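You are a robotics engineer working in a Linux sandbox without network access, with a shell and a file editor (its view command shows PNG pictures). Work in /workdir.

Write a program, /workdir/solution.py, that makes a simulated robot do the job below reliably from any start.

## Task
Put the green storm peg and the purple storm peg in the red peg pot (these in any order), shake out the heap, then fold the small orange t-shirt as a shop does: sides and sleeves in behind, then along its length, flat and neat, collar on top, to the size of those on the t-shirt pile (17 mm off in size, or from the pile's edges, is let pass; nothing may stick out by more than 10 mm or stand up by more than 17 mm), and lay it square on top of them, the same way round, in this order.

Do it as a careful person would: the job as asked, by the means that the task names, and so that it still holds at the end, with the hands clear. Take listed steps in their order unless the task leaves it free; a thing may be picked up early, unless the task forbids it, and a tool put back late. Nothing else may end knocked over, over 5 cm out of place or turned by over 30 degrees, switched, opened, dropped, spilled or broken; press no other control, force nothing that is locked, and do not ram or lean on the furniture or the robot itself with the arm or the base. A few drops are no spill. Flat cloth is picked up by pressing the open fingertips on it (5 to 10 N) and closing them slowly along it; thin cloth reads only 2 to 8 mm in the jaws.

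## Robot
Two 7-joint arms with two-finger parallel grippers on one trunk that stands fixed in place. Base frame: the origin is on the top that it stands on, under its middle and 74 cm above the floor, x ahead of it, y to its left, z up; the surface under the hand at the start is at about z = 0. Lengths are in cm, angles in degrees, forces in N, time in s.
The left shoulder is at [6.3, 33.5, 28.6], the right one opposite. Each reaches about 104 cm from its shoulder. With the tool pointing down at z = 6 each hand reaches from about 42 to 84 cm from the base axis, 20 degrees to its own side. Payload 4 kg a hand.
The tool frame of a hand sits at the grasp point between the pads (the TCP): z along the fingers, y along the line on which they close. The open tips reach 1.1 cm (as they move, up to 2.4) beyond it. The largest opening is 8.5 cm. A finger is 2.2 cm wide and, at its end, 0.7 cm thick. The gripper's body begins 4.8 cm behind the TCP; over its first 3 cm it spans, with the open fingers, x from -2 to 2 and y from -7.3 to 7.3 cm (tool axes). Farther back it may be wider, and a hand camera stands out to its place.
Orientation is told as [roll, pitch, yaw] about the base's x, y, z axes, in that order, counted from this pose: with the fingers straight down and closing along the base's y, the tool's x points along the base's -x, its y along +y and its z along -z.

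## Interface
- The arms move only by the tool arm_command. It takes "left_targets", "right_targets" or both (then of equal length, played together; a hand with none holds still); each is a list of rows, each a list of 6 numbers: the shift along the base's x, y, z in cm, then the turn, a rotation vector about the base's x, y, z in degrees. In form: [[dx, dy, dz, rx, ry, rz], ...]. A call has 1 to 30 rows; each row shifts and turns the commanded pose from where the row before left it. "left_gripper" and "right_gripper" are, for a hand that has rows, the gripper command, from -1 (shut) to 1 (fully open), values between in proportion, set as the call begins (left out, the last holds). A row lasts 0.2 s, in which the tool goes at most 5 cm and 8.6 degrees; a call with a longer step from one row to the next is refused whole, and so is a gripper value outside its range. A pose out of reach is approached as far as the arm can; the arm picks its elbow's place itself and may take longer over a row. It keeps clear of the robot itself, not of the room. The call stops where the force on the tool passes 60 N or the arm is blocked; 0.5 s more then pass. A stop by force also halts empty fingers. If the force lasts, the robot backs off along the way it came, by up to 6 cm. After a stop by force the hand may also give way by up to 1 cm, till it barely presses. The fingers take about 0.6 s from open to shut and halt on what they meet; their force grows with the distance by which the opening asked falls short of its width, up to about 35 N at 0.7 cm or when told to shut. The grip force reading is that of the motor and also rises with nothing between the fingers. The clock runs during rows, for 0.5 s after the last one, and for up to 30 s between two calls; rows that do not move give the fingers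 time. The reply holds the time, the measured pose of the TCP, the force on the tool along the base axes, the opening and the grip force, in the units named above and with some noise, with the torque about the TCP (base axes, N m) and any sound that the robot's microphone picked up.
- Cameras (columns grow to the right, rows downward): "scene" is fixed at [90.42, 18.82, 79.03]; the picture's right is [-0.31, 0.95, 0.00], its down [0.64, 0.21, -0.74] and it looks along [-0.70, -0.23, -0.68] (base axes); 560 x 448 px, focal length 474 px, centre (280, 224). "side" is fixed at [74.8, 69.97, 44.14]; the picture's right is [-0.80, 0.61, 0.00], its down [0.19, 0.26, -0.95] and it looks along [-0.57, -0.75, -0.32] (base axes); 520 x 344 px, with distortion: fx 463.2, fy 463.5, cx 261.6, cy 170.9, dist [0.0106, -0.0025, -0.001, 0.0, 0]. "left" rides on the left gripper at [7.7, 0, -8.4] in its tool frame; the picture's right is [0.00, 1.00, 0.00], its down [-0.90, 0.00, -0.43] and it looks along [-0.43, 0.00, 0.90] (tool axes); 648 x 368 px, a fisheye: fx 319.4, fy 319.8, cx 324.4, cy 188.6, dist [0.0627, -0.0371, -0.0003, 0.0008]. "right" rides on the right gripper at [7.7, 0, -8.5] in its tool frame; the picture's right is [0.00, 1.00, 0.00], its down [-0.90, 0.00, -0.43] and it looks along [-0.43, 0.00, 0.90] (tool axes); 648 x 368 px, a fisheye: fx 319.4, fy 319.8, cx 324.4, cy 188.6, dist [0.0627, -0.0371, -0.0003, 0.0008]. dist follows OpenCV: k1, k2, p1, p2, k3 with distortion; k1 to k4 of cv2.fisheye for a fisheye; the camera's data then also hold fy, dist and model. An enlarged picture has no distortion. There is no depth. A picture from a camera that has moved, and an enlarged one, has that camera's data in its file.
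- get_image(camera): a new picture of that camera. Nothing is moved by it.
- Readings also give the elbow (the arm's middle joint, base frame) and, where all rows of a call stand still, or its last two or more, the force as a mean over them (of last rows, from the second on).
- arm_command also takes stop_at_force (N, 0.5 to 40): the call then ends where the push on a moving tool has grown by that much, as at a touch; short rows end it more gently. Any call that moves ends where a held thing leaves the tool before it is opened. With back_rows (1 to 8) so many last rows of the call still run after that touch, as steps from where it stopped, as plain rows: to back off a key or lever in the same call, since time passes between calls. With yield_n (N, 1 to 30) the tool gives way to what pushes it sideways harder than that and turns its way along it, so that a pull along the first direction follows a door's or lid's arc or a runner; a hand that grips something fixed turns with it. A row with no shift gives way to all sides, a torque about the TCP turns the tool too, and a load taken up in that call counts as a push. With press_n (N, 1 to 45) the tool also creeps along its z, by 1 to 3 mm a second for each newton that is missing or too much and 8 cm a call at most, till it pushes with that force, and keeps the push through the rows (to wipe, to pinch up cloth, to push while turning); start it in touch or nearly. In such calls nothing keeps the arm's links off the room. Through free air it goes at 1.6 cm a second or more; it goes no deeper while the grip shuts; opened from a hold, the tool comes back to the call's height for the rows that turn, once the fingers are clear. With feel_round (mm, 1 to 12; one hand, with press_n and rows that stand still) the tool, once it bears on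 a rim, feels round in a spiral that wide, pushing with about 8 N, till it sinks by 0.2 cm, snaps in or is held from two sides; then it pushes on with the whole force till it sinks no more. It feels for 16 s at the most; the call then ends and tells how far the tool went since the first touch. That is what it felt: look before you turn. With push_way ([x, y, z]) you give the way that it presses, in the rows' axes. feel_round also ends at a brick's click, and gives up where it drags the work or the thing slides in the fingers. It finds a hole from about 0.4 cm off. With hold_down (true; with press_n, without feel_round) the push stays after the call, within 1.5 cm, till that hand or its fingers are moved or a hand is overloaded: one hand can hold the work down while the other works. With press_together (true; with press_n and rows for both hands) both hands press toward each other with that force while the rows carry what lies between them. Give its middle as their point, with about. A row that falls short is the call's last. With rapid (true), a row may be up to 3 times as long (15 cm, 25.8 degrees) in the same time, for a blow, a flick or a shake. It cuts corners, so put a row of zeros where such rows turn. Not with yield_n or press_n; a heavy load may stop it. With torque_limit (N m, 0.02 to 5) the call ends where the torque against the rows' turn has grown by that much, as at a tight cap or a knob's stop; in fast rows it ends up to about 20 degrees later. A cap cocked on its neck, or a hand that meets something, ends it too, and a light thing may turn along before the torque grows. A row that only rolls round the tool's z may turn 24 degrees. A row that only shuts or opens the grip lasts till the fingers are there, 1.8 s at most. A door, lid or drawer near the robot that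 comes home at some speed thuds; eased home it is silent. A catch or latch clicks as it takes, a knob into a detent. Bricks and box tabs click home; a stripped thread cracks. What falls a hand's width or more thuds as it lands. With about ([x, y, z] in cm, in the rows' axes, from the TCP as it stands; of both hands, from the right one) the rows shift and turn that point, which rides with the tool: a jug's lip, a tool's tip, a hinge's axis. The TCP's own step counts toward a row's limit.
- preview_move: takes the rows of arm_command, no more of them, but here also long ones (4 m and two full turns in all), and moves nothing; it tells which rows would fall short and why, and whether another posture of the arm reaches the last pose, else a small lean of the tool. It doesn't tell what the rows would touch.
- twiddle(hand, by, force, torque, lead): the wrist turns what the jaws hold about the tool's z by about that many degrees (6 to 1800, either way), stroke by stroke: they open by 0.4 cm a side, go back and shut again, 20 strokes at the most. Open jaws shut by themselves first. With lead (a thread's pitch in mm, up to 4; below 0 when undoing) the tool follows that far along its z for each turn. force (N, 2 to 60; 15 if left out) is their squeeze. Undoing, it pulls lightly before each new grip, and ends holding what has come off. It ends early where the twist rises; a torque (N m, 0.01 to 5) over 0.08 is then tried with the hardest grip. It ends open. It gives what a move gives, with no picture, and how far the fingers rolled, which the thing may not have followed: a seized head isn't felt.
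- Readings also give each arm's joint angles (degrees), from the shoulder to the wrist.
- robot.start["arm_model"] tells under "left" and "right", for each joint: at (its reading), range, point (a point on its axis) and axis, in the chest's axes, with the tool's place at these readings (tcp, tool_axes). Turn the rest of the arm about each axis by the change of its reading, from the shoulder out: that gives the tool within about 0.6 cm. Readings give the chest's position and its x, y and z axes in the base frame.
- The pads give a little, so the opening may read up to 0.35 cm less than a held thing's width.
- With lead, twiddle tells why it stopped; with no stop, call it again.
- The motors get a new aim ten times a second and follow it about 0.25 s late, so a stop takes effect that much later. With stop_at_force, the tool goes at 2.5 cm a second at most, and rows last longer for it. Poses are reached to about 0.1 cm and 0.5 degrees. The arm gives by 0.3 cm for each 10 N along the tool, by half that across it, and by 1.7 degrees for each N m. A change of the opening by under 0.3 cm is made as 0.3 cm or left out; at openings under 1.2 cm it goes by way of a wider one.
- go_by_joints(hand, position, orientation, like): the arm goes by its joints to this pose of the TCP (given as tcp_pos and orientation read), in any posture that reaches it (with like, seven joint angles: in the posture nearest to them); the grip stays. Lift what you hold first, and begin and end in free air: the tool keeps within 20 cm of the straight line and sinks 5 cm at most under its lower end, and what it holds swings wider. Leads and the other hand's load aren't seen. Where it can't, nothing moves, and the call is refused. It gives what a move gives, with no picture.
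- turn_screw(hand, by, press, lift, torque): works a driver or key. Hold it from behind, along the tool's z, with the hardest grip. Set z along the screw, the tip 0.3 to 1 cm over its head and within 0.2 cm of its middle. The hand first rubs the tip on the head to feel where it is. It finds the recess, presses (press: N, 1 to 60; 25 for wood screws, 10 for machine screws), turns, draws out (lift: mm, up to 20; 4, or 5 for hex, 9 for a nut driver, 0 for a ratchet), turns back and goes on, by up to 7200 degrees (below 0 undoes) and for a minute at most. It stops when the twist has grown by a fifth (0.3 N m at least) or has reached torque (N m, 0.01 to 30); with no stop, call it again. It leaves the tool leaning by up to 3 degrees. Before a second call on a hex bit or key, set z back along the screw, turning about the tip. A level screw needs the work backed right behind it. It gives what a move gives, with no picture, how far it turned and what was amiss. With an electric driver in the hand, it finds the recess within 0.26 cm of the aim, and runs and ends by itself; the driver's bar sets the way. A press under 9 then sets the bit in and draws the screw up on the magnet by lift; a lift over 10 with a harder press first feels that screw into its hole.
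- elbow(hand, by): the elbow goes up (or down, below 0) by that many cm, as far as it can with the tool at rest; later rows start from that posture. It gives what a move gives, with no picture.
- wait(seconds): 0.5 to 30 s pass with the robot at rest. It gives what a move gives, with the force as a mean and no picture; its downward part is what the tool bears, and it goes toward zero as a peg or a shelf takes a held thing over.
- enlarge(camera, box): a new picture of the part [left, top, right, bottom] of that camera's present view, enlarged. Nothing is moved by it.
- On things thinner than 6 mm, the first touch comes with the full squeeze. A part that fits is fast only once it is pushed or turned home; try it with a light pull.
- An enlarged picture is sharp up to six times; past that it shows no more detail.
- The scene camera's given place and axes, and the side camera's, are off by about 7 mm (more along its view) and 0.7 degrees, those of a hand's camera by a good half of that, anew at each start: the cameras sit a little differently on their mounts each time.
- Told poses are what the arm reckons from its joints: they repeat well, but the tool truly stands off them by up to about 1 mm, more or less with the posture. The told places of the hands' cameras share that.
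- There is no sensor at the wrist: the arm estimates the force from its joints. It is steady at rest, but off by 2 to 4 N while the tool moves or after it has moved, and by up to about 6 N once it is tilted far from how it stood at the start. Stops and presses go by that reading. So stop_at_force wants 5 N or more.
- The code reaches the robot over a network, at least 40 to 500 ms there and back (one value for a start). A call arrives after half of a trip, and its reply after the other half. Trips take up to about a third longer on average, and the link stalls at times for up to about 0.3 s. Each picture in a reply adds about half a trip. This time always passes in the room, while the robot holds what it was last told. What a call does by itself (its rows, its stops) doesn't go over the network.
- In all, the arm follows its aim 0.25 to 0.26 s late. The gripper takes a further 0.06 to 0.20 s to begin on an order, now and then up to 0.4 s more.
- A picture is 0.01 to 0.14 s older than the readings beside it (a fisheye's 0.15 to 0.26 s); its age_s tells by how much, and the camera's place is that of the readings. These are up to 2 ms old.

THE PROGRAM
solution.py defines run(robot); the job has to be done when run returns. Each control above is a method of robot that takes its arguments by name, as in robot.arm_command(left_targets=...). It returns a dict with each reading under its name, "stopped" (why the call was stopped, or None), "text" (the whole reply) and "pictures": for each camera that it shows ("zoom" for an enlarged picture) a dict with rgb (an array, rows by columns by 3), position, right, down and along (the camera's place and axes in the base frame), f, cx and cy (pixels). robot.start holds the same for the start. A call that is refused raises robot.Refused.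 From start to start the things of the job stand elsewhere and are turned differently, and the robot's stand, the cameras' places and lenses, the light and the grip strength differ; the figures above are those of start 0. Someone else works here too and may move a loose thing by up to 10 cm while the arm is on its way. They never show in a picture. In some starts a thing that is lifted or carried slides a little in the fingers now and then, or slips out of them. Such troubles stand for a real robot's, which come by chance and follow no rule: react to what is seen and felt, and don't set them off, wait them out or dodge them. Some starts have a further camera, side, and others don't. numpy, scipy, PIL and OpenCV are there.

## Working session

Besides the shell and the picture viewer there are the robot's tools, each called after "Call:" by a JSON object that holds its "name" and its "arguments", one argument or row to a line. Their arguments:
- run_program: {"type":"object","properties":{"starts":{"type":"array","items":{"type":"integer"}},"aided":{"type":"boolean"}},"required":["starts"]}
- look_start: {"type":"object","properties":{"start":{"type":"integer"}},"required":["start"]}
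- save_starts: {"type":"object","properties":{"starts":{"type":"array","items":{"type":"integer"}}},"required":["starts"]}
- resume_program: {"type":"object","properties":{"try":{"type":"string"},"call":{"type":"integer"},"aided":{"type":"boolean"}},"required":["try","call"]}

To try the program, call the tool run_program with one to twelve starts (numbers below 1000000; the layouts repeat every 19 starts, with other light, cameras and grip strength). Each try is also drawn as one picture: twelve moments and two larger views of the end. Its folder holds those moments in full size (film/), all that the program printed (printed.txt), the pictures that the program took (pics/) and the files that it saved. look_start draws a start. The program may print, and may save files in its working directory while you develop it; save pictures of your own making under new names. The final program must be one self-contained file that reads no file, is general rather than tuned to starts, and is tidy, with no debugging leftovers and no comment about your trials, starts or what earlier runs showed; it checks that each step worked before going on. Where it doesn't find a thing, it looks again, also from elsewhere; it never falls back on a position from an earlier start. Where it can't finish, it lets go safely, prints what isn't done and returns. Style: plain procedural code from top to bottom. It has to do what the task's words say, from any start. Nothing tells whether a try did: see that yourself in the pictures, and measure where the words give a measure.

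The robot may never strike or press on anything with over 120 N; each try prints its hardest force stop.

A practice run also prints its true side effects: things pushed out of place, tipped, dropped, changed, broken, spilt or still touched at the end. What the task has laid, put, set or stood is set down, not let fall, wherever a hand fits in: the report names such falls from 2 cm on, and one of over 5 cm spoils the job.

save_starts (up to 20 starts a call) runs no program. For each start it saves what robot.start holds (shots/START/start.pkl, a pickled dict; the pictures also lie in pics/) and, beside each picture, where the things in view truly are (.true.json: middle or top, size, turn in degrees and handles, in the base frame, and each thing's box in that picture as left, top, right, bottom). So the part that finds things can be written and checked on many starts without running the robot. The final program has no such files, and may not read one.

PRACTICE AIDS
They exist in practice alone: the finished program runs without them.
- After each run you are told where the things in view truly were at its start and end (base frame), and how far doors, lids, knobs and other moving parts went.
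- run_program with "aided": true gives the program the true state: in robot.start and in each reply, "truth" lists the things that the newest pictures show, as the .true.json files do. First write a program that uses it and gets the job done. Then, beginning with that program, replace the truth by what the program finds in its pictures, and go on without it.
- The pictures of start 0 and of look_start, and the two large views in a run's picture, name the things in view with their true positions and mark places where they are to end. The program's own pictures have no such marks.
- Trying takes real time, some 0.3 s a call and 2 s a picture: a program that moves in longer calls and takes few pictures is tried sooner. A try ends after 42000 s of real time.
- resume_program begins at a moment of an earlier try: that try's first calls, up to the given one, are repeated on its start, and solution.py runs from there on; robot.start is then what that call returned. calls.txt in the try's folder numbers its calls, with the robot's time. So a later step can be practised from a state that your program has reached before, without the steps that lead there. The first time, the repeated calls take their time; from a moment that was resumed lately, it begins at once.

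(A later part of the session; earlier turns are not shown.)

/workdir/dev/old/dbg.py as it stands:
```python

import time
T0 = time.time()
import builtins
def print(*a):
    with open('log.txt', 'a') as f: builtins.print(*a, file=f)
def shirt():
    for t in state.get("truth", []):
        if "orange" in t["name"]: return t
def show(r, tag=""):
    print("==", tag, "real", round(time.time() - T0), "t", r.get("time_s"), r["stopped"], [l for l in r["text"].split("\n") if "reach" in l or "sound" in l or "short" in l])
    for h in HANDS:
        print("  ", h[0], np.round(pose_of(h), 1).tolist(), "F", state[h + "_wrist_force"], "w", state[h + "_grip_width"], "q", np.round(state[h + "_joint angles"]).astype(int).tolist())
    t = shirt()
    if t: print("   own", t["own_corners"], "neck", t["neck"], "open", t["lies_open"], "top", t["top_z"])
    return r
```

```bash
cd /workdir/dev; ls -la; cat mk.sh; wc -l p*.py dbg.py r_all.py; cat p1_arms.py
```

```text
total 268
drwxr-xr-x 3 agent agent  4096 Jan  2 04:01 .
drwxr-xr-x 9 agent agent  4096 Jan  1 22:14 ..
-rw-r--r-- 1 agent agent 16437 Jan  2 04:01 _b.py
-rw-r--r-- 1 agent agent  5860 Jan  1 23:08 base.py
-rw-r--r-- 1 agent agent  5860 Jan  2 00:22 base0.py
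-rw-r--r-- 1 agent agent  2647 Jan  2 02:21 dbg.py
-rw-r--r-- 1 agent agent  1426 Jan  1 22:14 e1.py
-rw-r--r-- 1 agent agent  2864 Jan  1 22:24 e2.py
-rw-r--r-- 1 agent agent  6448 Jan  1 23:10 e3.py
-rw-r--r-- 1 agent agent   256 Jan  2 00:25 f1.py
-rw-r--r-- 1 agent agent  1805 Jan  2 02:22 f2.py
-rw-r--r-- 1 agent agent  2163 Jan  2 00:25 fake.py
-rw-r--r-- 1 agent agent  1094 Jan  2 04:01 fin.py
-rw-r--r-- 1 agent agent  2059 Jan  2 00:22 kin.py
-rw-r--r-- 1 agent agent   498 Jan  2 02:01 lg.py
-rw-r--r-- 1 agent agent 54989 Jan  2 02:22 log.txt
-rwxr-xr-x 1 agent agent    99 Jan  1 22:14 mk.sh
-rw-r--r-- 1 agent agent   942 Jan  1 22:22 mont.py
drwxr-xr-x 2 agent agent  4096 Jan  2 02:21 old
-rw-r--r-- 1 agent agent  6433 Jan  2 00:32 p1_arms.py
-rw-r--r-- 1 agent agent 10004 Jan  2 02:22 p2_see.py
-rw-r--r-- 1 agent agent  8012 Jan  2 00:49 p3_pegs.py
-rw-r--r-- 1 agent agent 16019 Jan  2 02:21 p4_cloth.py
-rw-r--r-- 1 agent agent  1950 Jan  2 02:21 r_all.py
-rw-r--r-- 1 agent agent   570 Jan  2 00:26 r_pegs.py
-rw-r--r-- 1 agent agent  1459 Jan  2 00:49 r_probe.py
-rw-r--r-- 1 agent agent   573 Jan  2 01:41 sm.py
-rw-r--r-- 1 agent agent   317 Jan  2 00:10 t1.py
-rw-r--r-- 1 agent agent  2915 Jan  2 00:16 t2.py
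-rw-r--r-- 1 agent agent   290 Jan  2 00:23 t3.py
-rw-r--r-- 1 agent agent   925 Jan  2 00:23 t4.py
-rw-r--r-- 1 agent agent  1066 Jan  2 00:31 t5.py
-rw-r--r-- 1 agent agent   744 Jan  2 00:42 t6.py
-rw-r--r-- 1 agent agent   516 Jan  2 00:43 t7.py
-rw-r--r-- 1 agent agent  1139 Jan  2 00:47 t8.py
-rw-r--r-- 1 agent agent  1087 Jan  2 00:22 top0.py
-rw-r--r-- 1 agent agent   232 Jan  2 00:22 util.py
-rw-r--r-- 1 agent agent   826 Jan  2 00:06 views.py
-rw-r--r-- 1 agent agent  1445 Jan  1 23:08 vis.py
-rw-r--r-- 1 agent agent  1496 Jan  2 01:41 vw.py
#!/bin/bash
cd /workdir/dev; cat "$@" > ../solution.py; python3 -m py_compile ../solution.py; date
  170 p1_arms.py
  238 p2_see.py
  173 p3_pegs.py
  314 p4_cloth.py
   43 dbg.py
   46 r_all.py
  984 total
"""Pegs into their pot; then a heaped t-shirt is shaken out, folded and laid on the pile.

Lengths are in cm, angles in degrees. Points and directions on the table are complex numbers x + iy.
"""
from contextlib import suppress
from functools import partial
from itertools import combinations

import cv2
import numpy as np
from scipy import ndimage, optimize
from scipy.spatial import cKDTree
from scipy.spatial.transform import Rotation

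HANDS = ("left", "right")
SIDE = {"left": 1, "right": -1}
OTHER = {"left": "right", "right": "left"}
SHOULDER = {"left": 6 + 33j, "right": 6 - 33j}
SHOULDER_Z, UPPER_ARM, FOREARM, HAND = 28.6, 42.1, 31.4, 33.3
TIP = 2.3  # the fingertips' reach beyond the TCP
DOWN = np.diag([-1.0, 1.0, -1.0])
OPEN = 8.5

readings = {}
mounts = {hand: np.zeros(6) for hand in HANDS}
table = {}


class Setback(Exception):
    """A step did not work."""


# ---------------------------------------------------------------- arms

def unit(v):
    return v / (abs(v) + 1e-9)


def turn(degrees):
    return np.exp(1j * np.radians(degrees))


def wrap(angle):
    return (angle + 180) % 360 - 180


def pose(point, z, yaw, lean=0j):
    """Where the fingertips are, the hand's yaw, and the way and angle that the fingers lean."""
    return np.array([point.real, point.imag, z, yaw, lean.real, lean.imag])


def spot(p):
    return p[0] + 1j * p[1]


def raised(p, by):
    return p + [0, 0, by, 0, 0, 0]


def tool_axes(p):
    lean = Rotation.from_rotvec([p[5], -p[4], 0], degrees=True)
    return (lean * Rotation.from_euler("z", p[3], degrees=True)).as_matrix() @ DOWN


def tcp(p):
    return p[:3] - TIP * tool_axes(p)[:, 2]


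def easy_yaw(hand, point):
    """The yaw at which the last joint is in the middle of its range."""
    return 180 + np.angle(point - SHOULDER[hand], deg=True)


def pose_of(hand):
    axes = Rotation.from_euler("xyz", readings[hand + "_orientation"], degrees=True).as_matrix() @ DOWN
    along = axes[:, 2]
    lean = unit(spot(along)) * np.degrees(np.arctan2(abs(spot(along)), -along[2]))
    level = Rotation.from_rotvec([-lean.imag, lean.real, 0], degrees=True).as_matrix() @ axes @ DOWN
    tip = readings[hand + "_tcp_pos"] + TIP * along
    about = easy_yaw(hand, spot(tip - HAND * along)) - SIDE[hand] * readings[hand + "_joint angles"][6]
    return pose(spot(tip), tip[2], about + wrap(np.angle(spot(level[:, 0]), deg=True) - about), lean)


def leaned(hand, p, way=None, most=60):
    """The pose, leaned along a way as little as the arm needs to get there; None if that does not help."""
    way = unit(spot(p) - SHOULDER[hand]) if way is None else way
    leans = spot(p[4:]) + way * np.array(sorted(range(-most, most + 1), key=abs))
    out, down = leans / (abs(leans) + 1e-9) * np.sin(np.radians(abs(leans))), np.cos(np.radians(abs(leans)))
    level, height = spot(p) - HAND * out - SHOULDER[hand], p[2] + HAND * down - SHOULDER_Z
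    far = np.hypot(abs(level), height)
    bend = np.arccos(np.clip((FOREARM ** 2 + far ** 2 - UPPER_ARM ** 2) / (2 * FOREARM * far), -1, 1))
    rise = np.arctan2(height, abs(level)) - bend
    wrist = np.cos(rise) * (out / unit(level)).real - np.sin(rise) * down
    good = (far > 26) & (far < 71) & (abs(level) > 14) & (wrist > np.cos(np.radians(111)))
    return pose(spot(p), p[2], p[3], leans[good.argmax()]) if good.any() else None


def within_reach(hand, p):
    better = leaned(hand, p)
    return p if better is None else better


def note(reply):
    readings.update({k: v for k, v in reply.items() if k != "pictures"})
    return reply


def jaws(width):
    return float(np.clip(2 * width / OPEN - 1, -1, 1))


def row_between(a, b):
    rotation = Rotation.from_matrix(tool_axes(b) @ tool_axes(a).T).as_rotvec(degrees=True)
    return [float(v) for v in np.r_[tcp(b) - tcp(a), rotation]]


def move(robot, ways, widths=None, step=4.4, twist=8.2, **options):
    """Take each hand through its poses, all hands in step. True if no stop cut that short."""
    last = {h: pose_of(h) for h in ways}
    wished = dict(last)
    rows = {h: [] for h in ways}
    legs = len(next(iter(ways.values())))
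    for leg, pace in enumerate(np.broadcast_to(step, legs)):
        lines = {h: np.array([last[h]] + [within_reach(h, p) for p in np.linspace(wished[h], ways[h][leg], 9)[1:]]) for h in ways}
        shifts = np.diff(list(lines.values()), axis=1)
        effort = np.maximum(np.linalg.norm(shifts[..., :3], axis=2) / pace, np.linalg.norm(shifts[..., 3:], axis=2) / twist)
        clock = np.r_[0, np.cumsum(effort.max(0) + 1e-6)]
        ticks = np.linspace(0, clock[-1], int(np.ceil(clock[-1])) + 1)
        for h, line in lines.items():
            line = np.array([np.interp(ticks, clock, column) for column in line.T]).T
            rows[h] += [row_between(a, b) for a, b in zip(line, line[1:])]
            last[h], wished[h] = line[-1], ways[h][leg]
    for first in range(0, len(rows[h]), 30):
        call = {h + "_targets": r[first:first + 30] for h, r in rows.items()}
        call.update({h + "_gripper": jaws(w) for h, w in (widths or {}).items()})
        if note(robot.arm_command(**call, **options))["stopped"]:
            return False
    return True


def arrived(goals, within=1.0):
    return all(np.linalg.norm(pose_of(h)[:3] - p[:3]) < within for h, p in goals.items())


def grip(robot, hands, width, rows=1, **options):
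    call = {h + "_targets": [[0.0] * 6] * rows for h in hands}
    call.update({h + "_gripper": jaws(width) for h in hands})
    note(robot.arm_command(**call, **options))


def swing_to(robot, hand, p):
    """Go by joints, into the arm's ordinary posture."""
    angles = Rotation.from_matrix(tool_axes(p) @ DOWN).as_euler("xyz", degrees=True)
    with suppress(robot.Refused):
        note(robot.go_by_joints(hand=hand, position=tcp(p).tolist(), orientation=angles.tolist(), like=[0, 10, 0, 85, 0, 70, 0]))


def yaws_for(hand, points, closings, others=()):
    """Yaws that close the jaws along these directions at these points, easy on the wrist and with room for the camera."""
    points = np.array(points)
    yaws = np.degrees(np.unwrap(np.angle(closings))) - 90
    obstacles = np.array([0j, *SHOULDER.values(), *others])

    def cost(choice):
        room = abs((points - 8 * turn(choice))[:, None] - obstacles).min()
        return abs(choice - easy_yaw(hand, points)).max() + 25 * max(0, 13 - room)

    return min((yaws + 180 * k for k in range(-1, 5)), key=cost)
```

```bash
cd /workdir/dev; cat p2_see.py
```

```text
# ---------------------------------------------------------------- cameras

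PX = 5  # pixels per cm in views from above
CORNER = -4 - 62j
GRID = CORNER + (np.arange(78 * PX)[:, None] + 1j * np.arange(140 * PX)) / PX

# Hue range, least saturation.
ORANGE, YELLOW, RED = (6, 17, 105), (19, 34, 100), (168, 185, 100)
PEGS = {"green": (45, 82, 65), "purple": (122, 160, 55)}


def remounted(cam, fix):
    axes = np.array([cam["right"], cam["down"], cam["along"]])
    right, down, along = Rotation.from_rotvec(fix[3:], degrees=True).as_matrix() @ axes
    return dict(cam, position=cam["position"] + fix[:3] @ axes, right=right, down=down, along=along)


def picture(robot, hand):
    return remounted(robot.get_image(camera=hand)["pictures"][hand], mounts[hand])


def lens(cam, angle):
    return 1 + sum(k * angle ** (2 * n + 2) for n, k in enumerate(cam["dist"]))


def project(cam, points, z):
    d = np.stack([points.real, points.imag, np.full(points.shape, z)], -1) - cam["position"]
    off = d @ cam["right"] + 1j * (d @ cam["down"])
    angle = np.arctan2(abs(off), d @ cam["along"])
    off = unit(off) * np.where(angle < 1.3, angle * lens(cam, angle), 99)
    return np.float32(cam["cx"] + cam["f"] * off.real), np.float32(cam["cy"] + cam["fy"] * off.imag)


def rays(cam, pixels):
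    off = (pixels[:, 0] - cam["cx"]) / cam["f"] + 1j * (pixels[:, 1] - cam["cy"]) / cam["fy"]
    angle = abs(off)
    for _ in range(6):
        angle = abs(off) / lens(cam, angle)
    off = unit(off) * np.sin(angle)
    return np.c_[off.real, off.imag, np.cos(angle)] @ np.array([cam["right"], cam["down"], cam["along"]])


def from_above(cam, z):
    """The picture redrawn as a map of the level z."""
    return cv2.remap(cam["rgb"], *project(cam, GRID, z), cv2.INTER_LINEAR)


def ray_gap(a, b, in_a, in_b):
    """By what angle the rays of matched pixels in two pictures miss each other."""
    line = b["position"] - a["position"]
    ray_b = rays(b, in_b)
    across_a, across_b = np.cross(line, rays(a, in_a)), np.cross(line, ray_b)
    return np.degrees((across_a * ray_b).sum(1) / np.sqrt((across_a ** 2 + across_b ** 2).sum(1)))


def calibrate(views):
    """Find how the hand cameras sit on their mounts, from features that several views share."""
    sift = cv2.SIFT_create(contrastThreshold=0.015)
    features = []
    for _, cam in views:
        grey = cv2.cvtColor(cam["rgb"], cv2.COLOR_RGB2GRAY)
        points, looks = sift.detectAndCompute(grey[:len(grey) * 2 // 3 - 10], None)  # above the fingers
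        features.append((np.array([p.pt for p in points]), looks))
    pairs = []
    for i, j in combinations(range(len(views)), 2):
        if min(len(features[i][0]), len(features[j][0])) < 10:
            continue
        best = cv2.BFMatcher().knnMatch(features[i][1], features[j][1], k=2)
        best = [a for a, b in best if a.distance < 0.8 * b.distance]
        in_i, in_j = features[i][0][[m.queryIdx for m in best]], features[j][0][[m.trainIdx for m in best]]
        near = abs(ray_gap(views[i][1], views[j][1], in_i, in_j)) < 1.5
        pairs.append((i, j, in_i[near], in_j[near]))

    def gaps(fixes):
        cams = [remounted(cam, fixes[:6] if hand == "left" else fixes[6:]) for hand, cam in views]
        return np.concatenate([ray_gap(cams[i], cams[j], a, b) for i, j, a, b in pairs] + [0.1 * fixes] * 6)

    fixes = np.zeros(12)
    for scale in (0.5, 0.1):
        fixes = optimize.least_squares(gaps, fixes, loss="cauchy", f_scale=scale).x
    mounts.update(left=fixes[:6], right=fixes[6:])


# ---------------------------------------------------------------- shapes

def disc(radius):
    return cv2.getStructuringElement(cv2.MORPH_ELLIPSE, (2 * int(radius * PX) + 1,) * 2)


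def grown(mask, radius):
    return cv2.dilate(np.uint8(mask), disc(radius)) > 0


def closed(mask, radius):
    return cv2.morphologyEx(np.uint8(mask), cv2.MORPH_CLOSE, disc(radius)) > 0


def coloured(view, colour):
    low, high, saturation = colour
    h, s, v = cv2.split(cv2.cvtColor(view, cv2.COLOR_RGB2HSV).astype(np.int16))
    return ((h - low) % 180 <= high - low) & (s > saturation) & (v > 20)


def blob(mask, thinnest):
    """The largest patch that is somewhere at least so thick, without its holes."""
    count, labels, stats, _ = cv2.connectedComponentsWithStats(cv2.morphologyEx(np.uint8(mask), cv2.MORPH_OPEN, disc(thinnest / 2)))
    core = labels == 1 + stats[1:, cv2.CC_STAT_AREA].argmax() if count > 1 else labels > 0
    return ndimage.binary_fill_holes(mask & grown(core, thinnest * 0.6))


def area(mask):
    return mask.sum() / PX ** 2


def evenly(corners, gap=0.5):
    """Points at even gaps along a closed line."""
    line = np.r_[corners, corners[0]]
    gone = np.r_[0, np.cumsum(abs(np.diff(line)))]
    return np.interp(np.linspace(0, gone[-1], round(gone[-1] / gap), endpoint=False), gone, line)


def course(line):
    return unit(np.roll(line, -1) - np.roll(line, 1))


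def outline(mask):
    """The mask's border, anticlockwise."""
    border = max(cv2.findContours(np.uint8(mask), cv2.RETR_EXTERNAL, cv2.CHAIN_APPROX_NONE)[0], key=len)[:, 0]
    line = ndimage.gaussian_filter1d(GRID[border[:, 1], border[:, 0]], 1.5, mode="wrap")
    line = line if (line.conj() * np.roll(line, -1)).imag.sum() > 0 else line[::-1]
    return evenly(line - 0.5j / PX * course(line))


def flat(points):
    return np.c_[points.real, points.imag]


def box(points):
    """Middle, long direction, length and width of the least rectangle round the points."""
    (x, y), (a, b), angle = cv2.minAreaRect(np.float32(flat(points)))
    return x + 1j * y, turn(angle + 90 * (a < b)), max(a, b), min(a, b)


def align(shape, points, weights):
    """The origin and heading that lay the shape's points best on their partners."""
    a, b = np.average(shape, weights=weights), np.average(points, weights=weights)
    heading = unit((weights * (points - b) * (shape - a).conj()).sum())
    return b - heading * a, heading


def fit(shape, border, origin, heading):
    """Lay a shape's outline on a border, heeding the parts that match; gives origin, heading and each point's miss."""
    tree = cKDTree(flat(border))
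    for scale in np.geomspace(3, 0.5, 40):
        miss, nearest = tree.query(flat(origin + heading * shape))
        origin, heading = align(shape, border[nearest], 1 / (1 + (miss / scale) ** 2) ** 2)
    return origin, heading, miss


# ---------------------------------------------------------------- things

POT_RIM, POT_RADIUS, PILE_TOP = 6.4, 5.1, 6.3


def find_table_edge(cam):
    profile = np.median(from_above(cam, 0)[:, abs(GRID[0].imag - 8) < 22], axis=1)
    change = np.linalg.norm(profile[4:] - profile[:-4], axis=1)
    x = GRID[2:-2, 0].real
    return x[((change > 14) & (x > 48)).argmax()] + 0.3


def find_tray_side(cam, pot):
    """How far to the left the pot and what it stands on reach."""
    view = from_above(cam, 0.8)
    tint = cv2.GaussianBlur(cv2.cvtColor(view, cv2.COLOR_RGB2LAB), (5, 5), 0)[..., 1:].astype(float)
    near = (abs(GRID - pot) < 30) & (GRID.real > 13) & (GRID.real < table["edge"] - 1) & ~grown(coloured(view, ORANGE), 1)
    bare = np.median(tint[near & (GRID.imag > pot.imag)], axis=0)
    labels, _ = ndimage.label(cv2.morphologyEx(np.uint8(near & (np.linalg.norm(tint - bare, axis=-1) > 7)), cv2.MORPH_OPEN, disc(0.6)))
    tray = np.isin(labels, labels[abs(GRID - pot) < POT_RADIUS]) & (labels > 0)
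    return np.max(GRID[tray].imag, initial=pot.imag + POT_RADIUS)


def find_pot(cam, region):
    """The middle of the pot, from the far half of its rim; on the near side the wall shows too."""
    points = GRID[blob(ndimage.binary_fill_holes(closed(coloured(from_above(cam, POT_RIM), RED) & region, 1.5)), 1.5)]
    if len(points) < 55 * PX ** 2:
        return None
    ways = unit(points.mean() - spot(cam["position"])) * turn(np.linspace(-90, 90, 13))
    extents = (points[:, None] / ways).real.max(0)
    x, y, radius = np.linalg.lstsq(np.c_[flat(ways), np.ones(len(ways))], extents, rcond=None)[0]
    return x + 1j * y if abs(radius - POT_RADIUS) < 0.6 else None


def find_peg(name, cam, region):
    """Middle, long direction and length of what shows of a peg."""
    mask = blob(closed(coloured(from_above(cam, 1.5), PEGS[name]) & region, 0.9), 0.8)
    return box(GRID[mask])[:3] if 2 < area(mask) < 28 else None


def find_pile(cam, region):
    """Middle of the pile's top shirt, the direction of its collar, its length and width."""
    mask = blob(coloured(from_above(cam, PILE_TOP - 0.8), YELLOW) & region, 3)
    if area(mask) < 300:
        return None
    middle, heading, length, width = box(outline(mask))
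    own = (GRID[mask] - middle) / heading
    collar = np.sign((own.real < 2 - length / 2).sum() - (own.real > length / 2 - 2).sum())  # the neck leaves its end emptier
    return middle, heading * (collar or 1), length + 0.6, width + 0.6  # with the rounded rim


def find_cloth(cam, z=0.3):
    mask = blob(coloured(from_above(cam, z), ORANGE), 1.6)
    if area(mask) < 60:
        raise Setback("the shirt is not in view")
    return mask


def shows_print(cam, mask):
    return area(blob(mask & ~coloured(from_above(cam, 0.3), ORANGE), 1.5)) > 12


# The shirt's left half, from the middle of the neck to the middle of the hem; the collar points along +1.
HALF = np.array([-1.3, -1.1 + 3j, 5.3j, -0.9 + 6.4j, -4.5 + 13.8j, -11.2 + 24.6j, -19.1 + 19.4j, -17.9 + 16j, -43 + 15.2j, -43])
SLEEVE_TOP, SLEEVE_LOW, ARMPIT, HEM_CORNER = HALF[5:9]
LENGTH = 43
SHIRT = evenly(np.r_[HALF, HALF[-2:0:-1].conj()])


def find_neck(border):
    """The border's point in the middle of the neck, the collar's direction, and by what angle the border's course differs there."""
    steps = np.arange(-26, 27)
    apart = course(border)[(np.arange(len(border))[:, None] + steps) % len(border)] / course(SHIRT)[steps]
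    headings = unit(apart.mean(1))
    misfits = np.angle(apart / headings[:, None], deg=True).std(1)
    k = misfits.argmin()
    return k, headings[k], misfits[k]
```

```bash
cd /workdir/dev; cat p3_pegs.py
```

```text
# ---------------------------------------------------------------- looking round

def glance(robot, goals):
    """Bring empty hands to rest at these poses, and unwind an arm whose joints have wandered."""
    move(robot, {h: [p, p, p] for h, p in goals.items()}, {h: OPEN for h in goals}, step=8, twist=15, rapid=True)
    for hand, goal in goals.items():
        if not arrived({hand: goal}) or np.abs(readings[hand + "_joint angles"][:5:2]).max() > 95:
            swing_to(robot, hand, within_reach(hand, goal))


def survey(robot):
    swing_to(robot, "left", pose(40 + 35j, 38, 150))
    swing_to(robot, "right", pose(40 - 25j, 38, 210))
    views = []
    for left, right in ((pose(35 + 45j, 30, 110, 10j), pose(32 - 22j, 30, 260, -10j)),
                        (pose(45 + 35j, 33, 220, 10), pose(45 - 5j, 33, 130)),
                        (pose(40 + 12j, 30, 90, -5j), pose(42 - 30j, 36, 170, -12)),
                        (pose(32 + 22j, 48, 180, 14), pose(32 - 15j, 48, 180, 14))):
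        glance(robot, {"left": left, "right": right})
        views += [(h, picture(robot, h)) for h in HANDS]
    calibrate(views)
    table["edge"] = max(find_table_edge(remounted(cam, mounts[h])) for h, cam in views[-2:])


def take_stock(robot, needed, pegs=()):
    """Find things on the table with both hands' cameras; what both see in the same place is not on the floor."""
    things = {"pile": (find_pile, YELLOW, PILE_TOP), "pot": (find_pot, RED, POT_RIM)}
    things.update({name: (partial(find_peg, name), colour, 1.5) for name, colour in PEGS.items()})
    wanted = [*needed, *pegs]
    for name in wanted:
        table.pop(name, None)
    for shift in (0, 6 - 14j, 4 + 14j, -4 - 6j):
        glance(robot, {"left": pose(32 + 22j + shift, 48, 180, 14), "right": pose(32 - 15j + shift, 48, 180, 14)})
        cams = [picture(robot, h) for h in HANDS]
        for name in wanted:
            finder, colour, z = things[name]
            both = np.logical_and(*[grown(coloured(from_above(cam, z), colour), 1.5) for cam in cams]) & around(0, np.inf)
            if name in PEGS and "pile" in table:
                both &= ~around(table["pile"][0], 20)
            for cam in sorted(cams, key=lambda cam: -abs(GRID[both] - spot(cam["position"])).sum()):
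                found = finder(cam, grown(both, 3))
                if found is not None:
                    table[name] = found
        if all(name in table for name in wanted):
            return
    for name in needed:
        if name not in table:
            raise Setback(f"the {name} was not found")


def around(point, radius=16):
    return (abs(GRID - point) < radius) & (GRID.real < table["edge"] + 2)


def let_go(robot):
    """Set down what the hands hold, where they are, and lift them clear."""
    for hand in HANDS:
        if (holds_peg(hand) or 0.05 < readings[hand + "_grip_width"] < 0.8) and around(spot(pose_of(hand)), 1).any():
            move(robot, {hand: [raised(pose_of(hand), 0.8 - pose_of(hand)[2])]}, step=1, stop_at_force=8)
    grip(robot, HANDS, 2.5)
    move(robot, {h: [raised(pose_of(h), max(0, 16 - pose_of(h)[2]))] for h in HANDS}, step=3)


# ---------------------------------------------------------------- pegs

def holds_peg(hand):
    return 1.2 < readings[hand + "_grip_width"] < 2.3


def over_pot(hand, z):
    """The pose that reaches the pot's floor, raised to this height."""
    return raised(within_reach(hand, pose(table["pot"], 0, easy_yaw(hand, table["pot"]))), z)


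def peg_in_pot(robot, hand, name):
    pot = table["pot"]
    glance(robot, {hand: pose(pot - 3 * unit(pot - SHOULDER[hand]), 26, easy_yaw(hand, pot))})
    cam = picture(robot, hand)
    pot = find_pot(cam, around(pot))
    return pot is not None and area(coloured(from_above(cam, 3), PEGS[name]) & around(pot, POT_RADIUS - 0.5)) > 2


def way_to_room(cam, name, peg, along):
    """Which way the peg has to go for the jaws to fit round it; 0 if they do."""
    other = next(colour for key, colour in PEGS.items() if key != name)
    near = (GRID[coloured(from_above(cam, 1.5), other)] - peg) / along
    near = near[(abs(near.real) < 1.4) & (abs(near.imag) < 2.6)]
    if len(near) > 0.3 * PX ** 2:
        return -1j * along * np.sign(near.imag.mean())
    return unit(peg - table["pot"]) * (abs(peg + np.array([4.5j, -4.5j]) * along - table["pot"]).min() < POT_RADIUS)


def slide_peg(robot, hand, peg, way):
    yaw = yaws_for(hand, [peg], [1j * way])[0]
    move(robot, {hand: [pose(peg, 12, yaw), pose(peg, 2.6, yaw)]}, {hand: 0}, step=[4, 2])
    grip(robot, [hand], 0, 2, press_n=6)
    move(robot, {hand: [pose(peg + 2.5 * way, pose_of(hand)[2], yaw)]}, step=0.5, press_n=6)
    move(robot, {hand: [raised(pose_of(hand), 10)]}, step=3)


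def take_peg(robot, hand, name):
    peg, along, _ = table[name]
    yaw = yaws_for(hand, [peg], [1j * along])[0]
    for height in (20, 14, 14, 14, 14, 14):
        # The hand leans as it will have to in the pot, so that the peg comes down level.
        lean = spot(over_pot(hand, 0)[4:]) * turn(yaw - over_pot(hand, 0)[3])
        move(robot, {hand: [pose(peg, height, yaw, lean)] * 3}, {hand: 3.4})
        cam = picture(robot, hand)
        found = find_peg(name, cam, around(peg))
        if found is None:
            break
        before, (peg, along, _) = peg, found
        yaw += wrap(2 * (np.angle(along, deg=True) - yaw)) / 2
        if height > 14 or abs(peg - before) > 1.5:
            continue
        way = way_to_room(cam, name, peg, along)
        if way:
            slide_peg(robot, hand, peg, way)
            continue
        at_peg = pose(peg, 0.7 + 1.1 * np.sin(np.radians(abs(lean))), yaw, lean)
        move(robot, {hand: [raised(at_peg, 5)]})
        move(robot, {hand: [at_peg]}, step=1, stop_at_force=8)
        if pose_of(hand)[2] < 1.9:
            grip(robot, [hand], 1.0)
        if move(robot, {hand: [raised(at_peg, 9)] * 3}, step=3) and holds_peg(hand):
            return
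    raise Setback(f"the {name} peg is not in the jaws")


def put_peg(robot, hand):
    """From beside the pot, where it is in plain view, carry the peg over its rim and set it down."""
    beside = pose_of(hand)
    for _ in range(3):
        pot = find_pot(picture(robot, hand), around(table["pot"]))
        if pot is not None:
            table["pot"] = pot
            if not (holds_peg(hand) and move(robot, {hand: [over_pot(hand, 9), over_pot(hand, 7.5)]}, step=3)):
                raise Setback("a peg was lost on the way")
            move(robot, {hand: [over_pot(hand, 2.1)]}, step=0.5, stop_at_force=7)
            red = coloured(picture(robot, hand)["rgb"], RED)
            sides = [half.mean() for half in np.array_split(red, 2, axis=1)]
            if pose_of(hand)[2] < 4.3 and min(sides) > 0.04:
                grip(robot, [hand], 2.5)
                move(robot, {hand: [over_pot(hand, 10)]}, step=3)
                return
            move(robot, {hand: [over_pot(hand, 9), beside]}, step=3)
        beside = pose(table["pot"] + 15, beside[2] + 6, yaws_for(hand, [table["pot"] + 15], [1])[0])
        move(robot, {hand: [beside] * 3}, step=3)
    raise Setback("the pot was not found with the peg in hand")


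def pot_pegs(robot):
    """Returns the pegs that are still out of the pot."""
    left = list(PEGS)
    for _ in range(7):
        try:
            take_stock(robot, ("pile", "pot"), left)
            away = {name: abs(table[name][0] - table["pot"]) if name in table else 0 for name in left}
            name = max(left, key=away.get)
            hand = "right" if table["pot"].imag < 10 else "left"
            if away[name] > POT_RADIUS - 1:
                glance(robot, {OTHER[hand]: pose(36 + 36j * SIDE[OTHER[hand]], 40, 180)})
                take_peg(robot, hand, name)
                put_peg(robot, hand)
            if peg_in_pot(robot, hand, name):
                left.remove(name)
        except Setback as trouble:
            print(trouble)
            let_go(robot)
        if not left:
            break
    return left
```

```bash
cd /workdir/dev; cat p4_cloth.py
```

```text
# ---------------------------------------------------------------- handling cloth

def holds_cloth(hand):
    return 0.05 < readings[hand + "_grip_width"] < 2.3


def find_room(robot):
    """Note how far the table is bare between the tray and the pile."""
    take_stock(robot, ("pile", "pot"))
    pile, heading, length, width = table["pile"]
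    table["left"] = pile.imag - (abs(heading.imag) * length + abs(heading.real) * width) / 2
    table["right"] = find_tray_side(picture(robot, "right"), table["pot"])
    table["mid"] = (table["left"] + table["right"]) / 2


def bare(points, margin):
    return ((points.imag > table["right"] + margin - 2) & (points.imag < table["left"] - margin)
            & (points.real > 11) & (points.real < table["edge"] - 0.5))


def look(robot, y):
    glance(robot, {"left": pose(table["edge"] - 26 + 1j * y, 49.8, 180, 14), "right": pose(36 + 1j * (y - 38), 42, 180)})
    return picture(robot, "left")


def come_down(robot, places, width, force=7):
    """Bring the fingertips to press on these places."""
    places = {h: within_reach(h, p) for h, p in places.items()}
    places = {h: raised(p, 0.7 + 1.2 * np.sin(np.radians(abs(spot(p[4:]))))) for h, p in places.items()}
    move(robot, {h: [raised(p, 10), raised(p, 10), p] for h, p in places.items()}, {h: width for h in places}, step=[8, 8, 3], twist=15, rapid=True)
    if not arrived(places, 2):
        raise Setback("a place on the shirt is out of reach")
    grip(robot, places, width, 4, press_n=force)


def pinch(robot, places, width, force=7):
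    for wider in (0, 1.5):
        come_down(robot, places, width + wider, force)
        grip(robot, places, 0, 2, press_n=force)
        places = {h: p for h, p in places.items() if not holds_cloth(h)}
        if not places:
            return
        print("missed", *places)
    raise Setback("a pinch missed the cloth")


def carry(robot, ways, holding=None, **options):
    if not move(robot, ways, **options) or not all(holds_cloth(h) for h in holding or ways):
        raise Setback("the cloth was lost or held up on the way")


def carry_both(robot, stations, **options):
    carry(robot, {h: [station[h] for station in stations] for h in stations[0]}, **options)


def release(robot, hands, width=3.5, wipe=0j, away=0j):
    here = {h: pose_of(h) for h in hands}
    move(robot, {h: [p, p, p, p + pose(wipe, 0, 0), p + pose(wipe + away, 5, 0), p + pose(wipe + away, 12, 0)] for h, p in here.items()},
         {h: width for h in hands}, step=[1, 1, 1, 1.5, 2.5, 4.4])


def put_back(robot):
    """Bring cloth that is still held to the middle of the table, and let go of it."""
    holding = [h for h in HANDS if holds_cloth(h)]
    if holding and max(pose_of(h)[2] for h in holding) > 4:
        ends = {h: pose(table["edge"] - 22 + 1j * (table["mid"] + 9 * SIDE[h]), 5, pose_of(h)[3]) for h in holding}
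        for h in set(HANDS) - set(holding):
            move(robot, {h: [raised(pose_of(h), 8), pose(34 + 1j * (table["mid"] + 40 * SIDE[h]), 36, 180)]}, {h: OPEN})
        move(robot, {h: [raised(pose_of(h), 8), raised(p, 45), p] for h, p in ends.items()})
    release(robot, HANDS)


def drag(robot, pulls):
    """Slide the cloth over the table under pressed fingertips; each hand has a start and an end."""
    yaws = {h: np.clip(180, *(easy_yaw(h, a) + np.array([-60, 60]))) for h, (a, _) in pulls.items()}
    come_down(robot, {h: pose(a, 0, yaws[h]) for h, (a, _) in pulls.items()}, 2)
    move(robot, {h: [pose_of(h) + pose(b - a, 0, 0)] for h, (a, b) in pulls.items()}, step=2, press_n=7)
    move(robot, {h: [raised(pose_of(h), 12)] for h in pulls})


# ---------------------------------------------------------------- shaking out

def inward(mask, point):
    return unit(GRID[mask & (abs(GRID - point) < 5)].mean() - point)


def take_tip(robot, hand, mask, score):
    """Pinch the cloth where its border scores best; gives the place, and the yaw that turns the cloth toward the other hand."""
    border = outline(mask)
    tip = border[(score(border) - 100 * ~bare(border, 3)).argmax()]
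    way = inward(mask, tip)
    yaw = yaws_for(hand, [tip], [way])[0]
    pinch(robot, {hand: pose(tip + 1.2 * way, 0, yaw)}, 4)
    yaw += np.angle(-1j * SIDE[hand] / way, deg=True)
    return tip, np.clip(yaw, 45 - 25 * SIDE[hand], 315 - 25 * SIDE[hand])


def shake_out(robot, hand, mask, score, rounds):
    """Hang the shirt from one tip after another, each the farthest from the last, till it is held by a sleeve and a hem corner."""
    x, mid, yaws = table["edge"] - 17, table["mid"], {}

    def over(hand, out, z, lean, x=x):
        return pose(x + 1j * (mid + SIDE[hand] * out), z, yaws[hand], -1j * SIDE[hand] * lean)

    glance(robot, {OTHER[hand]: pose(36 + 1j * (mid - 40 * SIDE[hand]), 36, 180)})
    _, yaws[hand] = take_tip(robot, hand, mask, score)
    for _ in range(rounds):
        other, side = OTHER[hand], SIDE[hand]
        if other in yaws:
            carry(robot, {hand: [over(hand, 12, 34, 25)], other: [over(other, 15, 24, 25)]}, [hand])
        top, aside = over(hand, -18, 58, 40), pose(34 + 1j * (mid - 42 * side), 36, 180)
        carry(robot, {hand: [raised(pose_of(hand), 0.5), raised(pose_of(hand), 1), over(hand, 0, 50, 30), top],
                      other: [pose_of(other), pose_of(other), aside, aside]}, [hand], widths={other: OPEN})
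        carry(robot, {hand: [raised(top, -12), top, raised(top, -12), top, top, top]}, step=14, rapid=True)
        held = over(hand, 32, 22, 35)
        carry(robot, {hand: [raised(top, -7), held], other: [aside, pose(x - 8 + 1j * (mid - 12 * side), 36, 180, 14)]}, [hand], step=4)
        tip, yaws[other] = take_tip(robot, other, find_cloth(picture(robot, other)), lambda p: abs(p - spot(held)) * ((held[1] - p.imag) * side > 0))
        hand = other

    def stretched(beyond, z, span, lean):
        return {h: over(h, span / 2, z, lean, table["edge"] + beyond) for h in HANDS}

    carry_both(robot, [stretched(-9, 35, min(abs(tip - spot(held)), 37), 25)])
    move(robot, {h: [p] for h, p in stretched(-9, 35, 55, 25).items()}, step=0.5, stop_at_force=6)
    span = min((pose_of("left") - pose_of("right"))[1] - 1, table["left"] - table["right"] - 3)
    print("span", span, abs(tip - spot(held)))
    snap(robot, x + 8 + 1j * mid, 80, 22)
    carry_both(robot, [stretched(3, 35, span, 20), stretched(3, V["low"], span, 20), stretched(-12, 6, span, 10), stretched(-33.5, 2, span, 0)], step=3.5)
    release(robot, HANDS)


def lay_out(robot, mask):
    """Lift the shirt by the top edges of its sleeves and lay it down with the collar over the table's edge."""
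    border = outline(mask)
    neck, heading, misfit = find_neck(border)
    print("neck", border[neck], np.angle(heading, deg=True), misfit)
    if misfit > 17 or heading.real < 0.2:
        raise Setback("the shirt's neck does not show")
    places, yaws, spans = {}, {}, {}
    for h in HANDS:
        edge = np.roll(border, -neck)[SIDE[h] * np.arange(66)]
        ahead = course(border)[(neck + SIDE[h] * np.arange(66)) % len(border)] / heading
        tip = 36 + np.append(np.angle(ahead[36:] / 1j, deg=True) * SIDE[h] > 85, True).argmax()
        k = min(tip - 5, 44)
        while k > 30 and not bare(edge[k] + 1.5j * ahead[k] * heading, 3):
            k -= 1
        way = 1j * unit(ahead[k - 3:k + 3].sum()) * heading
        pair = yaws_for(h, [edge[k], 40 + 1j * (table["mid"] + 20 * SIDE[h])], [way, -turn(25 * SIDE[h])], [table["pile"][0]])
        places[h], yaws[h], spans[h] = pose(edge[k] + 1.3 * way, 0, pair[0]), pair[1], SHIRT[k].imag - 1.5
        print(h, "tip", tip, "k", k, edge[k], np.angle(way, deg=True), pair)
    pinch(robot, places, 4)
    y, end = lane(), table["edge"] - 1.5

    def hung(x, z, lean):
        return {h: pose(x + 1j * (y + SIDE[h] * spans[h]), z, yaws[h], -1j * SIDE[h] * lean) for h in HANDS}

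    carry(robot, {h: [raised(pose_of(h), 10), hung(34, 44, 20)[h]] for h in HANDS})
    carry_both(robot, [hung(24, 42, 20), hung(34, 46, 20), hung(24, 42, 20), hung(24, 42, 20)], step=11, rapid=True)
    carry_both(robot, [hung(max(end - 35, 17), 40, 15), hung(max(end - 35, 17), 37, 15), hung(end - 3, 4.5, 0), hung(end, 1.5, 0)], step=3.5)
    release(robot, HANDS)


def lane():
    """Where the open shirt has room, as near as may be straight ahead of the robot."""
    spare = max(0, (table["left"] - table["right"]) / 2 - 26)
    return np.clip(0, table["mid"] - spare, table["mid"] + spare)


def home():
    """Where the middle of the shirt's top edge is to lie."""
    return max(table["edge"] - 0.5, 11.5 + LENGTH) + 1j * lane()


def corner_of(border, way):
    return border[(border / way).real.argmax()]


def sided(point, side):
    return point.real + 1j * side * point.imag


def pull_straight(robot, mask):
    border = outline(mask)
    pulls = {}
    for h in HANDS:
        inside = 3 - 3j * SIDE[h]
        pulls[h] = corner_of(border, -1 + 0.6j * SIDE[h]) + inside, home() + sided(HEM_CORNER, SIDE[h]) + inside + 0.6j * SIDE[h]
    drag(robot, pulls)


def spread(robot):
    """Get the shirt to lie flat on its front, collar away from the robot; gives its border, origin and heading."""
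    hand, way = "right", None
    for attempt in range(V["attempts"]):
        try:
            mask = find_cloth(look(robot, table["mid"]))
            middle = GRID[mask].mean()
            score = (lambda p: abs(p - middle)) if way is None else (lambda p, way=way: (p / unit(way)).real)
            rounds = V["rounds"] if attempt == 0 else 3
            first, hand = hand, OTHER[hand]
            way = 0.5 + 1j * SIDE[hand]
            shake_out(robot, first, mask, score, rounds)
            mask = find_cloth(look(robot, table["mid"]))
            for _ in range(3):
                lay_out(robot, mask)
                pull_straight(robot, find_cloth(look(robot, lane())))
                cam = look(robot, lane())
                mask = find_cloth(cam)
                if shows_print(cam, mask):
                    way = -1 - 0.6j * SIDE[hand]
                    raise Setback("the shirt lies on its back")
                border = outline(mask)
                origin, heading, miss = fit(SHIRT, border, border.mean() - SHIRT.mean(), 1)
                print("fit", origin, np.angle(heading, deg=True), "area", area(mask), "miss", np.percentile(miss, [50, 80, 95, 100]))
                if area(mask) > 1370 and np.percentile(miss, 95) < 2.2:
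                    return border, origin, heading
        except Setback as trouble:
            print("SETBACK", trouble)
            put_back(robot)
    raise Setback("the shirt would not lie flat")


# ---------------------------------------------------------------- folding

def fold_over(robot, ends, height, rise):
    """Carry what the hands hold in an arc to these ends."""
    ways = {}
    for h, end in ends.items():
        start = pose_of(h)
        line = end - spot(start)
        ways[h] = [pose(spot(start) + line * (1 - np.cos(np.pi * t)) / 2, start[2] + height * t + (1 + rise * abs(line) / 2) * np.sin(np.pi * t),
                        start[3], spot(start[4:]) * (1 - t)) for t in np.linspace(0, 1, 7)[1:]]
    carry(robot, ways, step=3)
    release(robot, ends, 3, V["wipe"] * unit(line), 2 * unit(line))


def fold_side(robot, hand, border, origin, heading, creases):
    """Fold the hand's side of the shirt onto its back, along a line this far from the middle at the sleeve and at the hem."""
    side = SIDE[hand]
    own = sided((border - origin) / heading, side)
    bites = {hand: own[abs(own - (SLEEVE_TOP + SLEEVE_LOW) / 2).argmin()] - 0.9j, OTHER[hand]: corner_of(own, -1 + 1j) + 1.3 - 0.7j}
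    print("bites", *bites.values(), creases)
    points = {h: origin + heading * sided(b, side) for h, b in bites.items()}
    pinch(robot, {h: pose(p, 0, yaws_for(h, [p], [1j * heading], [table["pile"][0]])[0]) for h, p in points.items()}, 3)
    ends = {h: b.real + 1j * (2 * crease - b.imag + slack) for (h, b), crease, slack in zip(bites.items(), creases, V["slacks"])}
    fold_over(robot, {h: origin + heading * sided(end, side) for h, end in ends.items()}, 1.2, 0.6)


def side_line(border, origin, heading, side):
    """How far from the middle the shirt's side runs, at the sleeve and at the hem."""
    own = (border - origin) / heading
    own = own[(own.imag * side > 4) & (own.real < -6) & (own.real > 3 - LENGTH)]
    print("side", side, np.array([(own.imag * side)[abs(own.real - x).argmin()] for x in (-6, -12, -18, -24, -30, -36, -40)]))
    return np.polyval(np.polyfit(own.real, own.imag * side, 1), [-15, 1.5 - LENGTH])


def fold_sides(robot, border, origin, heading):
    width = table["pile"][3]
    half = (border - origin) / heading
    half = half[half.imag > -4]
    fold_side(robot, "right", border, origin, heading, [width / 2] * 2)
    if origin.imag > 3:
        starts = {"left": origin + heading * (-37 - 1j), "right": origin + heading * (-9 - 6j)}
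        drag(robot, {h: (p, (p - origin) / heading + origin.real) for h, p in starts.items()})
        origin, heading = origin.real + 0j, 1
    border = outline(find_cloth(look(robot, origin.imag), 0.5))
    origin, heading, miss = fit(half, border, origin, heading)
    print("fit", origin, np.angle(heading, deg=True), "miss", np.percentile(miss, [50, 80, 95, 100]))
    fold_side(robot, "left", border, origin, heading, np.clip(width - side_line(border, origin, heading, -1), 8, 10.8))
    return origin, heading


def fold_hem(robot, origin, heading):
    border = outline(find_cloth(look(robot, origin.imag), 0.7))
    left, right = side_line(border, origin, heading, 1), side_line(border, origin, heading, -1)
    own = (border - origin) / heading
    top = own.real.max()
    bites = {}
    for h, y in (("left", left[1] - 2.6), ("right", 2.6 - right[1])):
        bites[h] = own[abs(own.imag - y) < 1.1].real.min() + 1.2 + 1j * y
    print("strip", left, right, "top", top, *bites.values())
    pinch(robot, {h: pose(origin + heading * b, 0.3, 180 + np.angle(heading, deg=True) + 70 * SIDE[h]) for h, b in bites.items()}, 4)
    shift = 1j * ((left[0] - right[0]) - (left[1] - right[1])) / 2
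    crease = top - table["pile"][2] + 0.4
    fold_over(robot, {h: origin + heading * (2 * crease - b.conjugate() - V["hem"] + shift) for h, b in bites.items()}, 2.0, 0.75)


def find_bundle(cam, z, about):
    """Middle, direction, length and width of the folded shirt, which points about this way."""
    middle, heading, length, width = box(outline(find_cloth(cam, z)))
    if abs((heading / about).real) < 0.7:
        heading, length, width = heading * 1j, width, length
    return middle, heading * np.sign((heading / about).real), length, width


def lay_on_pile(robot, middle, heading, length, width):
    pile, collar = table["pile"][:2]
    across = {h: 1j * SIDE[h] * (width / 2 - 2.8) for h in HANDS} if V["hands"] == 2 else {"left": 0j}
    yaw = 270 if V["hands"] == 2 else 90
    pinch(robot, {h: pose(middle + heading * (a + V["deep"] - length / 2), 1.0, yaw + np.angle(heading, deg=True)) for h, a in across.items()}, V["bite"], V["force"])

    def held(point, z, way, lean=0):
        return {h: pose(point + way * a, z, yaw + np.angle(way, deg=True), -lean * way) for h, a in across.items()}

    end = pile - collar * (length / 2 - V["deep"] - V["bite"] / 2 + 0.5)
    carry_both(robot, [held(middle - 5 * heading, 13, heading), held(middle + 4 * heading, 24, heading), held(middle + 4 * heading, PILE_TOP + 26, heading)], step=3)
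    snap(robot, middle + 4 * heading, 45, 22)
    carry_both(robot, [held(end + 20 * collar, PILE_TOP + 26, -collar), held(end + 20 * collar, PILE_TOP + 21, -collar)], step=3)
    snap(robot, pile, 50, 18)
    carry_both(robot, [held(end + 12 * collar, PILE_TOP + 15, -collar, V["lean"] / 2)], step=2)
    snap(robot, pile, 50, 14)
    carry_both(robot, [held(end + 3 * collar, PILE_TOP + 5, -collar, V["lean"]), held(end, PILE_TOP + 1.5, -collar, V["lean"])], step=2)
    release(robot, across, V["bite"], 0j, -2.0 * collar)
```

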